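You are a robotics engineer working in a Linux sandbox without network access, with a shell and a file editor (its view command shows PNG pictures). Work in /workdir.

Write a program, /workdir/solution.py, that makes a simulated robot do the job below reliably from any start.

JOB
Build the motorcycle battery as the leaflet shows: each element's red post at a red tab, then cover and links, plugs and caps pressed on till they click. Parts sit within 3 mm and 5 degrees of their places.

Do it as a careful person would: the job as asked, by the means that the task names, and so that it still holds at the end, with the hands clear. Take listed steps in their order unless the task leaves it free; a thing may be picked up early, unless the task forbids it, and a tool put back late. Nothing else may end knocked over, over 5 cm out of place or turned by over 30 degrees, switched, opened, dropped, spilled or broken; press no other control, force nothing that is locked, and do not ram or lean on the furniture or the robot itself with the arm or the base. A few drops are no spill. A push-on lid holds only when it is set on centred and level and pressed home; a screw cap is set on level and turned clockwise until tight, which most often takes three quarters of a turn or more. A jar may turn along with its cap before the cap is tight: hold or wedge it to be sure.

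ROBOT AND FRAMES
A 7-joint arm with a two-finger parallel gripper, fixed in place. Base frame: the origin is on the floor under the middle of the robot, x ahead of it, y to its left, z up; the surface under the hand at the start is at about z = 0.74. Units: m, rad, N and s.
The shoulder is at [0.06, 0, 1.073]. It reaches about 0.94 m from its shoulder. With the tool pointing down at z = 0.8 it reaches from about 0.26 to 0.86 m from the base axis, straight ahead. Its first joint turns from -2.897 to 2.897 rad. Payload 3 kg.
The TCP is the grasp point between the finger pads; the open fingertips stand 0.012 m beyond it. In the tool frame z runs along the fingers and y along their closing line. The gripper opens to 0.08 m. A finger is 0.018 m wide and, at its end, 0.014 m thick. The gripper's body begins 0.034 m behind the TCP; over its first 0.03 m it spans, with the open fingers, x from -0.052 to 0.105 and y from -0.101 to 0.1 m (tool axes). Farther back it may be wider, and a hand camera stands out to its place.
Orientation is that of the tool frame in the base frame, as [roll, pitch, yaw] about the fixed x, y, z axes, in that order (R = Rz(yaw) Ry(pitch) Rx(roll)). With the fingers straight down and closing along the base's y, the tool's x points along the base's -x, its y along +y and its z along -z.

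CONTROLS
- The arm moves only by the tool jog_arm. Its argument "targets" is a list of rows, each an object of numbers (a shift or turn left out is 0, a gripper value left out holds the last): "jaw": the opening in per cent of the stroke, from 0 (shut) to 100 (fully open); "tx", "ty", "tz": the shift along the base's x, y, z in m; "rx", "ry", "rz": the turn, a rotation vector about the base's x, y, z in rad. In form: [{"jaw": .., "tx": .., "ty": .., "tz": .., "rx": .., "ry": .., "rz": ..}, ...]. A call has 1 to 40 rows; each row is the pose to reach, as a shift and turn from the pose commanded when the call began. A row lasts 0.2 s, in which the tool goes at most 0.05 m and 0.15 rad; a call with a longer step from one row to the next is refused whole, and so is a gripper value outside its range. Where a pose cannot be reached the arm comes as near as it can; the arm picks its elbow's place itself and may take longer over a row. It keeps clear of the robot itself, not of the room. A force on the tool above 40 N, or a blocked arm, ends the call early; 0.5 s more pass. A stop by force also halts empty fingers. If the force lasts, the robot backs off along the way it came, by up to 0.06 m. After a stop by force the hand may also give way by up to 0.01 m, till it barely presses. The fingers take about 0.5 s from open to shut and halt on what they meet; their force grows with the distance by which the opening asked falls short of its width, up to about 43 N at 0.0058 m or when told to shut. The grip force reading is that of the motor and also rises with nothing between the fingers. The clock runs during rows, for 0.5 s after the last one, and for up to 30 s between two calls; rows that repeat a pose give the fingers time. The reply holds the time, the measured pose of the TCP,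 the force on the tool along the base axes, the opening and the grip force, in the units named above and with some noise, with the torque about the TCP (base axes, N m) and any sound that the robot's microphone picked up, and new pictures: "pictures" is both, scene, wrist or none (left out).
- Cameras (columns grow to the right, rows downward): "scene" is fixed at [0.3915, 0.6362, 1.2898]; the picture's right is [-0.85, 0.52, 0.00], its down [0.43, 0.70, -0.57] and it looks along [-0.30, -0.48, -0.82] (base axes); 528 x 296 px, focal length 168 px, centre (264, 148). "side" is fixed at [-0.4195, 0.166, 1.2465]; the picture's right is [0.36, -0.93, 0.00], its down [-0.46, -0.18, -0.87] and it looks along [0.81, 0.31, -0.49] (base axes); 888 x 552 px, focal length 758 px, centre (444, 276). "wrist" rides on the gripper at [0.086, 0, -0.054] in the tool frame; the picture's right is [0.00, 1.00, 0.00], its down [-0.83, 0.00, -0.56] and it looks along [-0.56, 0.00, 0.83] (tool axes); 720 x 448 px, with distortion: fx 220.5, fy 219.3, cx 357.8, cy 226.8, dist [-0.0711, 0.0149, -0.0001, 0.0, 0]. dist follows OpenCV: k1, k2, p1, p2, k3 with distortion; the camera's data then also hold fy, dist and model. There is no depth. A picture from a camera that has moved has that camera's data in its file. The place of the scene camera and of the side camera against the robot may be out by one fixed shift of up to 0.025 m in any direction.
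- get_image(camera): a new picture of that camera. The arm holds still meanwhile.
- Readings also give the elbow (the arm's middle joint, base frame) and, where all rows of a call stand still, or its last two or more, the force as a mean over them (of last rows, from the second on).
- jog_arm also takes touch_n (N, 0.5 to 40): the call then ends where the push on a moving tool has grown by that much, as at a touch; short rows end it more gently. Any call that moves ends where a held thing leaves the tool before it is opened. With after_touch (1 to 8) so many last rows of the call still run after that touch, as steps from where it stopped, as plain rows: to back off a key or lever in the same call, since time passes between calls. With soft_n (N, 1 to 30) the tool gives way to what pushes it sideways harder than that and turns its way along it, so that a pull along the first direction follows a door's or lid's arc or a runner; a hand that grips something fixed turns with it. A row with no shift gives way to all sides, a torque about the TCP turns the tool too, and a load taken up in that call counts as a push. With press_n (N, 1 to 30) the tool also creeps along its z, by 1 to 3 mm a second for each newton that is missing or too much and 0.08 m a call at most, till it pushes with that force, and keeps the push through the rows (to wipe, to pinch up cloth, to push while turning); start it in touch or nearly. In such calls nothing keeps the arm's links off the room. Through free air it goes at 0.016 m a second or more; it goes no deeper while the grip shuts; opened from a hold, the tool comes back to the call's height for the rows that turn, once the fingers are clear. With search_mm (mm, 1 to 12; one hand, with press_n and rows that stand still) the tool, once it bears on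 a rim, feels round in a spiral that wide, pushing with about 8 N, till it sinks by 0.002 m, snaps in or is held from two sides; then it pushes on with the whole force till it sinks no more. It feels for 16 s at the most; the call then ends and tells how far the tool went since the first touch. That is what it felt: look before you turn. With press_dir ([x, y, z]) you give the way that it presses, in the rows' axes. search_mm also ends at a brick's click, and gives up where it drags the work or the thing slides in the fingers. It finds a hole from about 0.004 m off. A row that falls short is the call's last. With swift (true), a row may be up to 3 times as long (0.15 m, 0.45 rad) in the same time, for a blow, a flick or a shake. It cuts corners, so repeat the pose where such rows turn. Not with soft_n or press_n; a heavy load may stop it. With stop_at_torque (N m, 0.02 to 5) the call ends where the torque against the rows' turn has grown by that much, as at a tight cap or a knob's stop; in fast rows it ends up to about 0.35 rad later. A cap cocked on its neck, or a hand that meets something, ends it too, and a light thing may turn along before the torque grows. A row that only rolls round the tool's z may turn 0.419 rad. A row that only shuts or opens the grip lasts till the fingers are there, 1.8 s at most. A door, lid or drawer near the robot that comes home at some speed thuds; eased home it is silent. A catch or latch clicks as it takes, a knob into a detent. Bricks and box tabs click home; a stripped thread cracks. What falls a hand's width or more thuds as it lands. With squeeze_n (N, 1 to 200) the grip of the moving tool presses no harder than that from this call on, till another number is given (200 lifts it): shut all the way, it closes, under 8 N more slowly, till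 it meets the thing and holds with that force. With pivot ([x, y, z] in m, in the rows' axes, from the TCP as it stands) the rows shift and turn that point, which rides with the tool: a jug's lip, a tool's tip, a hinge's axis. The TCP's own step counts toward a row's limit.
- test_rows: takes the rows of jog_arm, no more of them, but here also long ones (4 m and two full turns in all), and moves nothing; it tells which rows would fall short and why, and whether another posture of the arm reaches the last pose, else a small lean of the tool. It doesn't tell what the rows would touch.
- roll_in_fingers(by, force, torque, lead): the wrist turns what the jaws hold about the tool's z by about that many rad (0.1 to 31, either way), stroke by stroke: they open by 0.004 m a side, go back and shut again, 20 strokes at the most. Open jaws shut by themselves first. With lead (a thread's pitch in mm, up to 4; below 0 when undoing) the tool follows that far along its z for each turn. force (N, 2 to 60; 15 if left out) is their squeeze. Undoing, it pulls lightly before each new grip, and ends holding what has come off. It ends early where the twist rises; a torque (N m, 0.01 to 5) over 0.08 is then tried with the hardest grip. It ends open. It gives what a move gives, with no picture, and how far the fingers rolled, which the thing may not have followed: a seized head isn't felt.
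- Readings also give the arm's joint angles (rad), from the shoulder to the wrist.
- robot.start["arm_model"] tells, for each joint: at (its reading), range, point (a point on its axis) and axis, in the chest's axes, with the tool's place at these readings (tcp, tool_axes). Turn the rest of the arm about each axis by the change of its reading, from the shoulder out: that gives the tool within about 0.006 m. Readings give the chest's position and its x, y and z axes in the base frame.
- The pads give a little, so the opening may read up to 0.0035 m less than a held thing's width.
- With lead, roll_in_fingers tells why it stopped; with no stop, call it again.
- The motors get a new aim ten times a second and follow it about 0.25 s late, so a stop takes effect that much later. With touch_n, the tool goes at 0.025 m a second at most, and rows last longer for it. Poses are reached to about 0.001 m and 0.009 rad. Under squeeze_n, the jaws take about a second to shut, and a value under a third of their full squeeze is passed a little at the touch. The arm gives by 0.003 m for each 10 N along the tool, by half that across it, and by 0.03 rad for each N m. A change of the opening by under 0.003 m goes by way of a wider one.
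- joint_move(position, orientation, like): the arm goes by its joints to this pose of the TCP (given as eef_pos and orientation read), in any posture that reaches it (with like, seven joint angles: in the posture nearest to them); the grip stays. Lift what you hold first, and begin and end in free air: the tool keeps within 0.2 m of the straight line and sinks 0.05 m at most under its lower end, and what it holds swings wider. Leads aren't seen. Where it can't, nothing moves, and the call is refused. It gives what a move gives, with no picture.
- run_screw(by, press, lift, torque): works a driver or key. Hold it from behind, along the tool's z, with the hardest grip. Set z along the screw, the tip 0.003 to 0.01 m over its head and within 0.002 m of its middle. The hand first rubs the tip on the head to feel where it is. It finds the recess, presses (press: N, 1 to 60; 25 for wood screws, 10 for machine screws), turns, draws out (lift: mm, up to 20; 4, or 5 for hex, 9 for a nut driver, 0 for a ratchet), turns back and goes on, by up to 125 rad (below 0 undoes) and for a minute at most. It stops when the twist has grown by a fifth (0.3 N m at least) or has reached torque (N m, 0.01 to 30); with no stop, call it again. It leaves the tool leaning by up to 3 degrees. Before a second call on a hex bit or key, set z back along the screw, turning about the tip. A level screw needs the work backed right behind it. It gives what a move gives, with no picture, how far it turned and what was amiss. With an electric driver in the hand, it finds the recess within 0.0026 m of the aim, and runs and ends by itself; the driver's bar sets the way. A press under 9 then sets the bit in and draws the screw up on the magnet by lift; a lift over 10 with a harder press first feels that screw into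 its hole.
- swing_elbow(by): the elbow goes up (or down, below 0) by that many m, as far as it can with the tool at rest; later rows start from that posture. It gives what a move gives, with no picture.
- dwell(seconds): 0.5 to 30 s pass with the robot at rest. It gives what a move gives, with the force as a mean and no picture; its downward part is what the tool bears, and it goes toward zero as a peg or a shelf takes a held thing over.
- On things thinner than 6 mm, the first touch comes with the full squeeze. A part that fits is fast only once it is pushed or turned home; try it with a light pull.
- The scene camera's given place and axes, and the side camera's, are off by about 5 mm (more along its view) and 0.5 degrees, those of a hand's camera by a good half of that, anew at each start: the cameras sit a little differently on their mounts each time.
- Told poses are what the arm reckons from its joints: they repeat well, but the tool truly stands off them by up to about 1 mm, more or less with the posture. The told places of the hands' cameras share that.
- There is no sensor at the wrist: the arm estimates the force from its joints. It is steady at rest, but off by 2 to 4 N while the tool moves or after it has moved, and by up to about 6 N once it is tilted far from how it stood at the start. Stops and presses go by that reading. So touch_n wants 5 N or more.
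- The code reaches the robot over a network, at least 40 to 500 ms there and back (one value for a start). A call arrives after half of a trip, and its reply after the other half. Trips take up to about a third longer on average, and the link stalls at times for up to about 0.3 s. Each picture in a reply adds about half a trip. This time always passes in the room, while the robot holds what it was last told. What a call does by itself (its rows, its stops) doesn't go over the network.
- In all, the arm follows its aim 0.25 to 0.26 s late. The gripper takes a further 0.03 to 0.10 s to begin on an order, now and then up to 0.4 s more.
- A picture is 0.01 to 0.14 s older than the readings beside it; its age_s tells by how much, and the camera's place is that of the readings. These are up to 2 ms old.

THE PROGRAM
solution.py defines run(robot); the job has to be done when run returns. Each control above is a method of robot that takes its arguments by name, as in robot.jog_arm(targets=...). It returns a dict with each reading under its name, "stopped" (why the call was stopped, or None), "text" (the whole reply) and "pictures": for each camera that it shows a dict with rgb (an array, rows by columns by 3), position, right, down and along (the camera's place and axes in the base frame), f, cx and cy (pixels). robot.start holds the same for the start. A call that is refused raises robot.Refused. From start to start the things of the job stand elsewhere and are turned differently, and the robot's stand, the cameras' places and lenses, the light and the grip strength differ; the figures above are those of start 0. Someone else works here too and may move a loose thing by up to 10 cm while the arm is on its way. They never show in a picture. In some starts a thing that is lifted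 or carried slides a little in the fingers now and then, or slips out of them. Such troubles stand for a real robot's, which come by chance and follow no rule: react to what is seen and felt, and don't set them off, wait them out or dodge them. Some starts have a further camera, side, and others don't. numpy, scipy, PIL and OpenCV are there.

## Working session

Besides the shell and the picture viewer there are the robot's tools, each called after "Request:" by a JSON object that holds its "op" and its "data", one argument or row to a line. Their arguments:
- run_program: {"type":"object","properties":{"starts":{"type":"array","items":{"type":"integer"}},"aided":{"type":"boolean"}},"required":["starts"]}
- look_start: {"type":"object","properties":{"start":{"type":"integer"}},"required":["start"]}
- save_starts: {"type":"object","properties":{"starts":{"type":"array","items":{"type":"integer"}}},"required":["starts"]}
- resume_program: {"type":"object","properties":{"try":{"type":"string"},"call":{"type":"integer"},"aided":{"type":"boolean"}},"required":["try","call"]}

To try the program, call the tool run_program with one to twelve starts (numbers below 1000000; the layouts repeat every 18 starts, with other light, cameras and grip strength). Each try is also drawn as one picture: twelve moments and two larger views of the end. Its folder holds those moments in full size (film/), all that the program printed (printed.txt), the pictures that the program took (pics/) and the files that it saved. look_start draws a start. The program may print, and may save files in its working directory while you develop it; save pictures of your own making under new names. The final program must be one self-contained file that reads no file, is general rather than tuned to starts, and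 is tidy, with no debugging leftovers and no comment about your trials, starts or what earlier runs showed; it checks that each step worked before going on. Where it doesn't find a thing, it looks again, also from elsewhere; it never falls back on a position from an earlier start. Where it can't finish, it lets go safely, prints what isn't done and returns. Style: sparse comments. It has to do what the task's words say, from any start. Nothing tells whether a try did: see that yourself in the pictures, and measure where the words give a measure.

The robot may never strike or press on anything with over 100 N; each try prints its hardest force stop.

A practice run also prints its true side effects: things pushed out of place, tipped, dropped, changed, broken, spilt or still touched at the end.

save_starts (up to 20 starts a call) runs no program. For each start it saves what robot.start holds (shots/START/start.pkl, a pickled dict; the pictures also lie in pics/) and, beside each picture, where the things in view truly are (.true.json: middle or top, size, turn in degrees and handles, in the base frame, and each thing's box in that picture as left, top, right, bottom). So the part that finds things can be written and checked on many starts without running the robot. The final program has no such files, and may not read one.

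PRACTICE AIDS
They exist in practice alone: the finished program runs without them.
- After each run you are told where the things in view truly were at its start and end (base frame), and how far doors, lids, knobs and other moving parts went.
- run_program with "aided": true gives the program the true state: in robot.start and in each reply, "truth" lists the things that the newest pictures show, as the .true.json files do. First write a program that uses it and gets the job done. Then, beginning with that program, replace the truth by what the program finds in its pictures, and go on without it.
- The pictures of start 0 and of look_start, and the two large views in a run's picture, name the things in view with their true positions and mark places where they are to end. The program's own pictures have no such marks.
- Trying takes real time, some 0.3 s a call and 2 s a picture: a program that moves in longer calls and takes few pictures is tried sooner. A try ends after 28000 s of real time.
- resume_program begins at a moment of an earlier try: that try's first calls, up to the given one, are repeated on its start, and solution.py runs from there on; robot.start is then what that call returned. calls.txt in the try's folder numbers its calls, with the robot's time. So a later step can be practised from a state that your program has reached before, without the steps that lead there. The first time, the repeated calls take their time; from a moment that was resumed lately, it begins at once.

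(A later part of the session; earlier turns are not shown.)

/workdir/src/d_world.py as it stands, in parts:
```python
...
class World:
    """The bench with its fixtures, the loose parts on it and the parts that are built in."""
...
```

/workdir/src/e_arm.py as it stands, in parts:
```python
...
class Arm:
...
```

Request:
{"op": "run_program", "data": {
  "starts": [19,22,24,27,31,35],
  "aided": true
}}

```text
start 19: the program ran to its end; ended at 3061 s after 1303 calls; force stops 0; side effects: none; picture: runs/023_start19/film.png
truly, at the start (base frame, m): cell element middle [0.269, 0.354, 0.801], turned -45.0 degrees; cell element middle [0.318, 0.304, 0.801], turned -45.0 degrees; cell element middle [0.368, 0.255, 0.801], turned -45.0 degrees; cell element middle [0.361, 0.445, 0.801], turned -45.0 degrees; cell element middle [0.41, 0.396, 0.801], turned -45.0 degrees; cell element middle [0.46, 0.346, 0.801], turned -45.0 degrees; motorcycle battery cover middle [0.822, 0.06, 0.753], turned -51.0 degrees; cell link middle [0.646, 0.038, 0.751], turned 44.0 degrees; cell link middle [0.673, -0.005, 0.751], turned 55.0 degrees; cell link middle [0.742, -0.052, 0.751], turned -107.0 degrees; cell link middle [0.667, -0.138, 0.751], turned 53.0 degrees; cell link middle [0.847, -0.162, 0.751], turned 124.0 degrees; push-in vent plug middle [0.435, 0.111, 0.753], turned -80.0 degrees; push-in vent plug middle [0.428, 0.016, 0.753], turned -158.0 degrees; push-in vent plug middle [0.558, 0.03, 0.749], turned -45.0 degrees; push-in vent plug middle [0.487, -0.016, 0.753], turned -118.0 degrees
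truly, at the end (base frame, m): cell element middle [0.597, 0.133, 0.808], turned -45.0 degrees; cell element middle [0.55, 0.179, 0.808], turned -45.0 degrees; cell element middle [0.575, 0.154, 0.808], turned 135.0 degrees; cell element middle [0.503, 0.225, 0.808], turned -45.0 degrees; cell element middle [0.528, 0.201, 0.808], turned 135.0 degrees; cell element middle [0.619, 0.109, 0.808], turned 135.0 degrees; motorcycle battery cover middle [0.562, 0.167, 0.852], turned -45.0 degrees; cell link middle [0.521, 0.172, 0.865], turned 135.0 degrees; cell link middle [0.627, 0.139, 0.865], turned 134.0 degrees; cell link middle [0.534, 0.232, 0.865], turned -45.0 degrees; cell link middle [0.581, 0.186, 0.865], turned 135.0 degrees; cell link middle [0.568, 0.125, 0.865], turned -45.0 degrees; push-in vent plug middle [0.574, 0.156, 0.87], turned 144.0 degrees; push-in vent plug middle [0.551, 0.179, 0.87], turned -163.0 degrees; push-in vent plug middle [0.556, -0.12, 0.753], turned -71.0 degrees; push-in vent plug middle [0.504, 0.226, 0.87], turned -124.0 degrees
link 1-2: dev drop
link 3-4: stopped in row 7: the held thing left the tool; the commanded pose is now the measured one
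link 5-6: dev drop
link 2-3: dev drop
link 4-5: no link was found
link 4-5: stopped in row 7: the held thing left the tool; the commanded pose is now the measured one
plug 6: dev drop
plug 3: dev drop
plug 4: dev drop
plug 5: dev drop
plug 5: no place to look from is in reach
plug 5: no place to look from is in reach
plug 5: no place to look from is in reach
plug 5: no place to look from is in reach
plug 5: no place to look from is in reach
plug 5: no place to look from is in reach
stopped: plug 5 could not be set in
not done: plug 5
calls 1303 real 2971 s cpu 509 mem 563

start 22: the program ran to its end; ended at 5001 s after 1821 calls; force stops 0; side effects: none; picture: runs/023_start22/film.png
truly, at the start (base frame, m): cell element middle [0.375, 0.46, 0.801], turned -45.0 degrees; cell element middle [0.424, 0.41, 0.801], turned -45.0 degrees; cell element middle [0.474, 0.361, 0.801], turned -45.0 degrees; cell element middle [0.467, 0.552, 0.801], turned -45.0 degrees; cell element middle [0.516, 0.502, 0.801], turned -45.0 degrees; cell element middle [0.566, 0.453, 0.801], turned -45.0 degrees; motorcycle battery cover middle [0.919, 0.135, 0.753], turned -45.0 degrees; cell link middle [0.749, 0.111, 0.751], turned -12.0 degrees; cell link middle [0.802, 0.09, 0.751], turned 45.0 degrees; cell link middle [0.826, 0.033, 0.751], turned 45.0 degrees; cell link middle [0.868, -0.054, 0.751], turned 32.0 degrees; cell link middle [0.916, -0.086, 0.751], turned -66.0 degrees; push-in vent plug middle [0.6, 0.193, 0.753], turned 17.0 degrees; push-in vent plug middle [0.558, 0.113, 0.753], turned 172.0 degrees; push-in vent plug middle [0.645, 0.104, 0.758], turned -45.0 degrees; push-in vent plug middle [0.677, 0.073, 0.758], turned -45.0 degrees
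truly, at the end (base frame, m): cell element middle [0.656, 0.285, 0.808], turned -45.0 degrees; cell element middle [0.61, 0.331, 0.808], turned -45.0 degrees; cell element middle [0.68, 0.262, 0.808], turned 135.0 degrees; cell element middle [0.703, 0.238, 0.808], turned -45.0 degrees; cell element middle [0.634, 0.307, 0.808], turned 135.0 degrees; cell element middle [0.727, 0.214, 0.808], turned 135.0 degrees; motorcycle battery cover middle [0.668, 0.272, 0.852], turned -45.0 degrees; cell link middle [0.733, 0.244, 0.865], turned -45.0 degrees; cell link middle [0.641, 0.338, 0.865], turned 135.0 degrees; cell link middle [0.627, 0.278, 0.865], turned 135.0 degrees; cell link middle [0.687, 0.291, 0.865], turned 135.0 degrees; cell link middle [0.65, 0.296, 0.873], turned 51.0 degrees; push-in vent plug middle [0.654, 0.143, 0.75], turned 103.0 degrees; push-in vent plug middle [0.558, 0.113, 0.753], turned 172.0 degrees; push-in vent plug middle [0.645, 0.104, 0.758], turned -45.0 degrees; push-in vent plug middle [0.677, 0.073, 0.758], turned -45.0 degrees
element 2: stopped in row 6: the held thing left the tool; the commanded pose is now the measured one
link 3-4: dev drop
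link 5-6: stopped in row 4: the held thing left the tool; the commanded pose is now the measured one
link 5-6: dev drop
link 5-6: the link is not in the fingers as it should be
link 5-6: the link is not in the fingers as it should be
link 5-6: stopped in row 4: the held thing left the tool; the commanded pose is now the measured one
link 2-3: stopped in row 7: the held thing left the tool; the commanded pose is now the measured one
link 2-3: dev drop
link 4-5: dev drop
link 4-5: no link was found
link 4-5: no link was found
link 4-5: no place to look from is in reach
link 4-5: no place to look from is in reach
link 4-5: no place to look from is in reach
link 4-5: no place to look from is in reach
stopped: link 4-5 could not be set in
not done: link 4-5, red cap, blue cap, plug 1, plug 6, plug 2, plug 3, plug 4, plug 5
calls 1821 real 4871 s cpu 941 mem 606

start 24: the program ran to its end; ended at 5746 s after 2412 calls; force stops 1, the hardest at 40 N; side effects: none; picture: runs/023_start24/film.png
truly, at the start (base frame, m): cell element middle [-0.01, 0.49, 0.801], turned 0.0 degrees; cell element middle [0.06, 0.49, 0.801], turned 0.0 degrees; cell element middle [0.13, 0.49, 0.801], turned 0.0 degrees; cell element middle [-0.01, 0.62, 0.801], turned 0.0 degrees; cell element middle [0.06, 0.62, 0.801], turned 0.0 degrees; cell element middle [0.13, 0.62, 0.801], turned 0.0 degrees; motorcycle battery cover middle [0.612, 0.665, 0.753], turned -8.0 degrees; cell link middle [0.496, 0.536, 0.751], turned 95.0 degrees; cell link middle [0.552, 0.489, 0.751], turned -23.0 degrees; cell link middle [0.634, 0.54, 0.751], turned -36.0 degrees; cell link middle [0.7, 0.438, 0.751], turned 104.0 degrees; cell link middle [0.735, 0.524, 0.751], turned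 54.0 degrees; push-in vent plug middle [0.291, 0.379, 0.753], turned -160.0 degrees; push-in vent plug middle [0.386, 0.398, 0.753], turned -26.0 degrees; push-in vent plug middle [0.377, 0.341, 0.753], turned -167.0 degrees; push-in vent plug middle [0.432, 0.368, 0.753], turned -135.0 degrees
truly, at the end (base frame, m): cell element middle [0.248, 0.566, 0.808], turned 0.0 degrees; cell element middle [0.379, 0.567, 0.808], turned 0.0 degrees; cell element middle [0.346, 0.565, 0.808], turned -180.0 degrees; cell element middle [0.313, 0.566, 0.808], turned 0.0 degrees; cell element middle [0.282, 0.565, 0.808], turned -180.0 degrees; cell element middle [0.413, 0.567, 0.808], turned -180.0 degrees; motorcycle battery cover middle [0.33, 0.566, 0.852], turned 0.0 degrees; cell link middle [0.329, 0.592, 0.865], turned 0.0 degrees; cell link middle [0.264, 0.592, 0.865], turned 0.0 degrees; cell link middle [0.366, 0.533, 0.862], turned -66.0 degrees; cell link middle [0.404, 0.527, 0.862], turned 135.0 degrees; cell link middle [0.226, 0.517, 0.862], turned 44.0 degrees; push-in vent plug middle [0.291, 0.379, 0.753], turned -160.0 degrees; push-in vent plug middle [0.386, 0.398, 0.753], turned -26.0 degrees; push-in vent plug middle [0.377, 0.341, 0.753], turned -167.0 degrees; push-in vent plug middle [0.432, 0.368, 0.753], turned -135.0 degrees
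link 1-2: the fingers didn't close on the link as they should
link 1-2: dev drop
link 3-4: dev drop
link 5-6: dev drop
link 5-6: stopped in row 5: the force on the tool passed its limit at 40 N (the readings are from after the stop); the commanded pose is now the measured one
link 5-6: no link was found
link 5-6: no link was found
link 5-6: no link was found
link 5-6: no link was found
link 5-6: no link was found
stopped: link 5-6 could not be set in
not done: link 5-6, link 2-3, link 4-5, red cap, blue cap, plug 1, plug 6, plug 2, plug 3, plug 4, plug 5
calls 2412 real 5877 s cpu 1273 mem 564

start 27: the program ran to its end; ended at 1592 s after 682 calls; force stops 0; side effects: none; picture: runs/023_start27/film.png
truly, at the start (base frame, m): cell element middle [-0.01, 0.44, 0.801], turned 0.0 degrees; cell element middle [0.06, 0.44, 0.801], turned 0.0 degrees; cell element middle [0.13, 0.44, 0.801], turned 0.0 degrees; cell element middle [-0.01, 0.57, 0.801], turned 0.0 degrees; cell element middle [0.06, 0.57, 0.801], turned 0.0 degrees; cell element middle [0.13, 0.57, 0.801], turned 0.0 degrees; motorcycle battery cover middle [0.644, 0.635, 0.753], turned 3.0 degrees; cell link middle [0.501, 0.485, 0.751], turned 133.0 degrees; cell link middle [0.567, 0.466, 0.751], turned 102.0 degrees; cell link middle [0.493, 0.589, 0.751], turned 74.0 degrees; cell link middle [0.661, 0.5, 0.751], turned 35.0 degrees; cell link middle [0.683, 0.452, 0.751], turned 7.0 degrees; push-in vent plug middle [0.342, 0.407, 0.753], turned -164.0 degrees; push-in vent plug middle [0.305, 0.316, 0.753], turned -16.0 degrees; push-in vent plug middle [0.378, 0.317, 0.753], turned 112.0 degrees; push-in vent plug middle [0.478, 0.38, 0.758], turned 0.0 degrees
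truly, at the end (base frame, m): cell element middle [0.314, 0.515, 0.808], turned 0.0 degrees; cell element middle [0.28, 0.516, 0.808], turned 180.0 degrees; cell element middle [0.346, 0.516, 0.808], turned 180.0 degrees; cell element middle [0.247, 0.515, 0.808], turned 0.0 degrees; cell element middle [0.379, 0.515, 0.808], turned 0.0 degrees; cell element middle [0.413, 0.514, 0.808], turned 180.0 degrees; motorcycle battery cover middle [0.33, 0.515, 0.852], turned 0.0 degrees; cell link middle [0.399, 0.541, 0.867], turned -180.0 degrees; cell link middle [0.107, 0.536, 0.768], turned -32.0 degrees; cell link middle [0.33, 0.541, 0.865], turned 180.0 degrees; cell link middle [0.598, 0.424, 0.748], turned 28.0 degrees; cell link middle [0.263, 0.542, 0.865], turned 180.0 degrees; push-in vent plug middle [0.282, 0.391, 0.75], turned -11.0 degrees; push-in vent plug middle [0.305, 0.316, 0.753], turned -16.0 degrees; push-in vent plug middle [0.378, 0.317, 0.753], turned 112.0 degrees; push-in vent plug middle [0.478, 0.38, 0.758], turned 0.0 degrees
link 1-2: dev drop
link 3-4: dev drop
link 3-4: stopped in row 6: the held thing left the tool; the commanded pose is now the measured one
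link 5-6: the link is not in the fingers as it should be
link 2-3: the link is not in the fingers as it should be
link 2-3: the link is not in the fingers as it should be
link 2-3: the link is not in the fingers as it should be
link 2-3: the link is not in the fingers as it should be
link 2-3: the link is not in the fingers as it should be
link 2-3: stopped in row 11: the held thing left the tool; the commanded pose is now the measured one
link 2-3: stopped in row 4: the held thing left the tool; the commanded pose is now the measured one
stopped: link 2-3 could not be set in
not done: link 2-3, link 4-5, red cap, blue cap, plug 1, plug 6, plug 2, plug 3, plug 4, plug 5
calls 682 real 1587 s cpu 309 mem 533

start 31: the program ran to its end; ended at 1104 s after 506 calls; force stops 0; side effects: bat link1 on the floor; picture: runs/023_start31/film.png
truly, at the start (base frame, m): cell element middle [0.304, 0.389, 0.801], turned -45.0 degrees; cell element middle [0.353, 0.339, 0.801], turned -45.0 degrees; cell element middle [0.403, 0.29, 0.801], turned -45.0 degrees; cell element middle [0.396, 0.481, 0.801], turned -45.0 degrees; cell element middle [0.445, 0.431, 0.801], turned -45.0 degrees; cell element middle [0.495, 0.382, 0.801], turned -45.0 degrees; motorcycle battery cover middle [0.885, 0.05, 0.753], turned -59.0 degrees; cell link middle [0.681, 0.04, 0.751], turned -39.0 degrees; cell link middle [0.746, 0.008, 0.751], turned 48.0 degrees; cell link middle [0.754, 0.153, 0.751], turned 83.0 degrees; cell link middle [0.797, -0.062, 0.751], turned 150.0 degrees; cell link middle [0.722, -0.177, 0.751], turned -22.0 degrees; push-in vent plug middle [0.422, 0.081, 0.753], turned 178.0 degrees; push-in vent plug middle [0.508, 0.021, 0.753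], turned 31.0 degrees; push-in vent plug middle [0.481, 0.055, 0.753], turned -43.0 degrees; push-in vent plug middle [0.571, -0.017, 0.749], turned -47.0 degrees
truly, at the end (base frame, m): cell element middle [0.586, 0.212, 0.808], turned -45.0 degrees; cell element middle [0.633, 0.166, 0.808], turned -45.0 degrees; cell element middle [0.609, 0.19, 0.808], turned 135.0 degrees; cell element middle [0.539, 0.26, 0.808], turned -45.0 degrees; cell element middle [0.562, 0.236, 0.808], turned 134.0 degrees; cell element middle [0.656, 0.144, 0.808], turned 135.0 degrees; motorcycle battery cover middle [0.598, 0.201, 0.852], turned -45.0 degrees; cell link middle [0.567, 0.089, 0.753], turned -53.0 degrees; cell link middle [0.852, -0.543, 0.071], turned -25.0 degrees; cell link middle [0.829, 0.078, 0.753], turned -172.0 degrees; cell link middle [0.57, 0.266, 0.865], turned -45.0 degrees; cell link middle [0.616, 0.219, 0.865], turned 135.0 degrees; push-in vent plug middle [0.422, 0.081, 0.753], turned 178.0 degrees; push-in vent plug middle [0.508, 0.021, 0.753], turned 31.0 degrees; push-in vent plug middle [0.481, 0.055, 0.753], turned -43.0 degrees; push-in vent plug middle [0.571, -0.017, 0.749], turned -47.0 degrees
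element 3: stopped in row 6: the held thing left the tool; the commanded pose is now the measured one
link 1-2: the fingers didn't close on the link as they should
link 1-2: dev drop
link 1-2: stopped in row 18: the held thing left the tool; the commanded pose is now the measured one
link 3-4: dev drop
link 5-6: dev drop
link 5-6: the link is not in the fingers as it should be
link 5-6: the link is not in the fingers as it should be
link 5-6: the link is not in the fingers as it should be
link 5-6: the link is not in the fingers as it should be
link 5-6: the link is not in the fingers as it should be
link 5-6: stopped in row 13: the held thing left the tool; the commanded pose is now the measured one
stopped: link 5-6 could not be set in
not done: link 1-2, link 3-4, link 5-6, link 2-3, link 4-5, red cap, blue cap, plug 1, plug 6, plug 2, plug 3, plug 4, plug 5
calls 506 real 1094 s cpu 209 mem 472

start 35: the program ran to its end; ended at 4963 s after 1979 calls; force stops 0; side effects: none; picture: runs/023_start35/film.png
truly, at the start (base frame, m): cell element middle [-0.01, 0.49, 0.801], turned 0.0 degrees; cell element middle [0.06, 0.49, 0.801], turned 0.0 degrees; cell element middle [0.13, 0.49, 0.801], turned 0.0 degrees; cell element middle [-0.01, 0.62, 0.801], turned 0.0 degrees; cell element middle [0.06, 0.62, 0.801], turned 0.0 degrees; cell element middle [0.13, 0.62, 0.801], turned 0.0 degrees; motorcycle battery cover middle [0.615, 0.645, 0.753], turned 14.0 degrees; cell link middle [0.495, 0.527, 0.751], turned 88.0 degrees; cell link middle [0.539, 0.512, 0.751], turned 80.0 degrees; cell link middle [0.61, 0.465, 0.751], turned 92.0 degrees; cell link middle [0.682, 0.525, 0.751], turned -38.0 degrees; cell link middle [0.761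, 0.415, 0.751], turned -147.0 degrees; push-in vent plug middle [0.262, 0.367, 0.753], turned 23.0 degrees; push-in vent plug middle [0.342, 0.469, 0.753], turned -143.0 degrees; push-in vent plug middle [0.452, 0.466, 0.753], turned 20.0 degrees; push-in vent plug middle [0.477, 0.43, 0.758], turned 0.0 degrees
truly, at the end (base frame, m): cell element middle [0.247, 0.565, 0.808], turned 0.0 degrees; cell element middle [0.378, 0.564, 0.808], turned 0.0 degrees; cell element middle [0.346, 0.564, 0.808], turned 180.0 degrees; cell element middle [0.312, 0.565, 0.808], turned 0.0 degrees; cell element middle [0.281, 0.566, 0.808], turned -180.0 degrees; cell element middle [0.412, 0.565, 0.808], turned -180.0 degrees; motorcycle battery cover middle [0.33, 0.565, 0.852], turned 0.0 degrees; cell link middle [0.299, 0.614, 0.862], turned 58.0 degrees; cell link middle [0.33, 0.591, 0.865], turned 179.0 degrees; cell link middle [0.264, 0.592, 0.865], turned -180.0 degrees; cell link middle [0.396, 0.591, 0.865], turned -1.0 degrees; cell link middle [0.301, 0.542, 0.868], turned 158.0 degrees; push-in vent plug middle [0.262, 0.367, 0.753], turned 23.0 degrees; push-in vent plug middle [0.342, 0.469, 0.753], turned -143.0 degrees; push-in vent plug middle [0.452, 0.466, 0.753], turned 20.0 degrees; push-in vent plug middle [0.477, 0.43, 0.758], turned 0.0 degrees
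link 3-4: the fingers didn't close on the link as they should
link 5-6: dev drop
link 2-3: dev drop
link 2-3: the link is not in the fingers as it should be
link 2-3: the link is not in the fingers as it should be
link 2-3: the link is not in the fingers as it should be
link 4-5: no way was found to take the link
link 4-5: no way was found to take the link
link 4-5: no way was found to take the link
link 4-5: no way was found to take the link
link 4-5: no way was found to take the link
link 4-5: no way was found to take the link
link 4-5: no way was found to take the link
stopped: link 4-5 could not be set in
not done: link 4-5, red cap, blue cap, plug 1, plug 6, plug 2, plug 3, plug 4, plug 5
calls 1979 real 5459 s cpu 1315 mem 564
```

```bash
cd /workdir; ls runs | tail -8
for s in 19 22 24 27 31 35; do echo == $s; grep -h "STRAY\|EXAMINE" runs/023_start$s/trace.txt | head -14 | cut -c1-130; done
```

```text
021_start33
022_start18
023_start19
023_start22
023_start24
023_start27
023_start31
023_start35
== 19
!! STRAY link rack -303 -53
   EXAMINE link [-301.8  -52.3   11.5] sup0.84 n466 ev-0.09 [([-302.4, -52.9, 31.7], 0)] cpu3.3
   EXAMINE link [150.  -31.9  11.5] sup0.42 n537 ev-0.35 [] cpu2.7
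!! STRAY link strip 70 -137
   EXAMINE link [  68.3 -133.6   21. ] sup0.39 n516 ev-0.59 [] cpu2.0
   EXAMINE link [-48.3  -0.5 132. ] sup0.31 n90 ev0.00 [] cpu3.3
   EXAMINE link [109.4 -51.8  45. ] sup0.12 n157 ev0.00 [] cpu3.0
   EXAMINE link [-96.9  -2.  132. ] sup0.18 n139 ev0.00 [] cpu2.6
!! STRAY link strip 172 -138
   EXAMINE link [  59.5 -132.7   21. ] sup0.39 n512 ev-0.61 [] cpu3.1
   EXAMINE link [ 169.9 -137.3   21. ] sup0.79 n517 ev-0.57 [([171.7, -137.6, 25.7], 0)] cpu2.9
   EXAMINE link [-48.9  -0.2 132. ] sup0.21 n146 ev0.00 [([170.3, -138.3, 25.1], 3)] cpu2.9
   EXAMINE link [101.2 -10.9 132. ] sup0.08 n144 ev0.00 [([170.4, -137.9, 25.0], 1)] cpu4.3
   EXAMINE link [110.3 -51.7  48. ] sup0.12 n115 ev0.00 [([170.7, -137.7, 25.4], 0)] cpu3.7
== 22
!! STRAY link bat -30 -8
   EXAMINE link [-32.5  -7.1 135. ] sup0.26 n304 ev0.42 [] cpu2.9
   EXAMINE link [-130.9 -239.9    9. ] sup0.06 n383 ev-0.09 [] cpu2.7
   EXAMINE link [-66.5 -59.5  78. ] sup0.37 n51 ev0.00 [] cpu2.9
   EXAMINE link [-434.3   86.     9. ] sup0.03 n431 ev0.00 [] cpu2.8
   EXAMINE link [-88.9   2.5 135. ] sup0.14 n309 ev0.29 [] cpu3.4
   EXAMINE link [ 83.4  -5.7 135. ] sup0.13 n181 ev0.00 [] cpu3.9
   EXAMINE link [106.  -12.6 132. ] sup0.15 n293 ev0.00 [] cpu2.6
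   EXAMINE link [-22.9 -60.4  72. ] sup0.15 n207 ev0.00 [] cpu3.9
   EXAMINE link [ -2.9 -59.2  72. ] sup0.18 n209 ev0.00 [] cpu4.0
   EXAMINE link [-23.5 -23.  132. ] sup0.75 n472 ev0.74 [([-34.4, 4.3, 136.8], 0)] cpu4.2
   EXAMINE link [-14.5 -63.8  90. ] sup0.44 n132 ev-0.40 [([-34.6, 4.2, 136.9], 0)] cpu4.2
!! STRAY link nest -8 -68
   EXAMINE link [-366.3 -147.6   11.5] sup0.76 n480 ev-0.16 [([-367.0, -149.4, 14.0], 20)] cpu2.9
== 24
!! STRAY link bat 62 -27
   EXAMINE link [ 60.5 -22.8 129. ] sup0.65 n515 ev0.77 [([63.7, -29.0, 132.2], 15)] cpu3.3
   EXAMINE link [ 81.2  -1.3 135. ] sup0.34 n149 ev-0.36 [([63.7, -28.8, 132.1], 15)] cpu2.9
!! STRAY link bat 1 -30
   EXAMINE link [ 46.8 -36.  129. ] sup0.31 n290 ev0.74 [] cpu2.8
   EXAMINE link [  0.5 -29.4 123. ] sup0.18 n318 ev0.68 [] cpu3.5
   EXAMINE link [-62.8 -59.7  75. ] sup0.15 n134 ev0.00 [] cpu3.1
   EXAMINE link [ 89.2   1.8 135. ] sup0.27 n315 ev0.60 [] cpu2.9
   EXAMINE link [  0.7 -57.7  72. ] sup0.19 n381 ev0.23 [] cpu4.6
!! STRAY link bat -67 15
   EXAMINE link [ 52.5 -39.2 129. ] sup0.19 n390 ev0.53 [] cpu3.9
   EXAMINE link [-66.  -29.4 123. ] sup0.25 n402 ev0.25 [] cpu3.2
   EXAMINE link [-61.4 -58.   72. ] sup0.21 n312 ev0.04 [] cpu4.1
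   EXAMINE link [-69.7 -26.9 126. ] sup0.23 n404 ev0.31 [] cpu3.7
== 27
!! STRAY link nest -120 52
   EXAMINE link [-228.1   19.6   33. ] sup0.24 n363 ev-0.37 [] cpu2.1
   EXAMINE link [ 61.5  -2.7 132. ] sup0.10 n109 ev0.00 [] cpu2.7
   EXAMINE link [ 15.2  -1.3 132. ] sup0.30 n138 ev0.00 [] cpu3.0
   EXAMINE link [-104.7  -63.7  108. ] sup0.28 n93 ev0.01 [] cpu2.9
   EXAMINE link [102.4 -17.9 132. ] sup0.26 n119 ev0.00 [] cpu2.7
!! STRAY link nest 43 -68
   EXAMINE link [ 71.6 -20.1 132. ] sup0.11 n142 ev0.00 [] cpu2.9
   EXAMINE link [ 61.4  -2.7 135. ] sup0.17 n199 ev0.00 [] cpu2.9
   EXAMINE link [-226.8   17.8   33. ] sup0.20 n457 ev-0.20 [] cpu2.4
   EXAMINE link [-106.7  -61.4  105. ] sup0.24 n87 ev0.01 [] cpu2.9
   EXAMINE link [103.8 -18.1 132. ] sup0.24 n118 ev0.00 [] cpu2.7
   EXAMINE link [105.3 -19.  123. ] sup0.29 n98 ev-0.48 [] cpu3.6
   EXAMINE link [293.5 -12.9   9. ] sup0.51 n421 ev0.13 [] cpu2.6
== 31
!! STRAY link nest 95 -68
   EXAMINE link [ 96.5 -87.4  11.5] sup0.32 n442 ev-0.22 [] cpu2.5
   EXAMINE link [ 96.3 -87.4  11.5] sup0.33 n468 ev-0.00 [] cpu2.5
!! STRAY link nest 87 -68
   EXAMINE link [  99.3 -100.9   11.5] sup0.24 n292 ev-0.25 [] cpu3.1
   EXAMINE link [ 66.3 -96.7  11.5] sup0.65 n264 ev0.09 [([63.9, -98.3, 14.1], 140)] cpu2.4
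   EXAMINE link [141.2 -75.1  11.5] sup0.17 n174 ev0.00 [([62.8, -98.2, 13.5], 142)] cpu2.7
!! STRAY link nest 120 45
   EXAMINE link [257.7  79.7   9. ] sup0.19 n395 ev-0.74 [([63.0, -97.5, 13.5], 141)] cpu2.6
== 35
!! STRAY link bat -17 23
   EXAMINE link [-29.7  43.1 129. ] sup0.24 n451 ev0.41 [] cpu2.6
!! STRAY link nest 76 -68
   EXAMINE link [ 88.3 -93.1  11.5] sup0.32 n298 ev-0.48 [] cpu2.3
   EXAMINE link [ 51.3 -21.4 135. ] sup0.24 n278 ev0.00 [] cpu3.4
   EXAMINE link [-51.1 -60.2  51. ] sup0.15 n81 ev0.00 [] cpu3.1
   EXAMINE link [-28.3  45.  129. ] sup0.28 n436 ev0.54 [] cpu4.4
   EXAMINE link [ 19.3 -59.3  42. ] sup0.18 n216 ev-0.15 [] cpu4.5
   EXAMINE link [ 61.1 -60.2  45. ] sup0.12 n287 ev0.00 [] cpu3.4
   EXAMINE link [ 94.2 -16.2 129. ] sup0.14 n320 ev0.00 [] cpu3.0
   EXAMINE link [-62.3 -59.6  75. ] sup0.36 n93 ev0.00 [] cpu4.8
   EXAMINE link [ -4.7  54.  123. ] sup0.27 n367 ev0.53 [] cpu3.7
   EXAMINE link [  9.4 -58.2  75. ] sup0.45 n156 ev0.00 [] cpu4.2
   EXAMINE link [-62.7  41.  147. ] sup0.31 n467 ev0.56 [] cpu3.5
```

```bash
cd /workdir && ls && cat build.sh && wc -l src/*.py
```

```text
__pycache__
all_truth.txt
backup
build.sh
dev
pics
runs
shots
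solution.py
src
start0
tools_list.py
tools_list2.py
#!/bin/bash
# RES=013_start16:140 (resume state), DROP=0.3 DROPKIND=link (practice drops), LAST=7 (only the first seats)
cd /workdir; cat src/*.py > solution.py
[ "$1" = final ] || { echo "RES='$RES'; DROP=${DROP:-0}; DROPKIND='${DROPKIND:-.}'; LAST=${LAST:-0}" >> solution.py; cat dev/hooks.py >> solution.py; }
python3 -m py_compile solution.py; wc -l solution.py
   183 src/a_geom.py
   203 src/b_models.py
   257 src/c_vision.py
   464 src/d_world.py
   102 src/e_arm.py
   336 src/f_plan.py
   425 src/g_job.py
  1970 total
```

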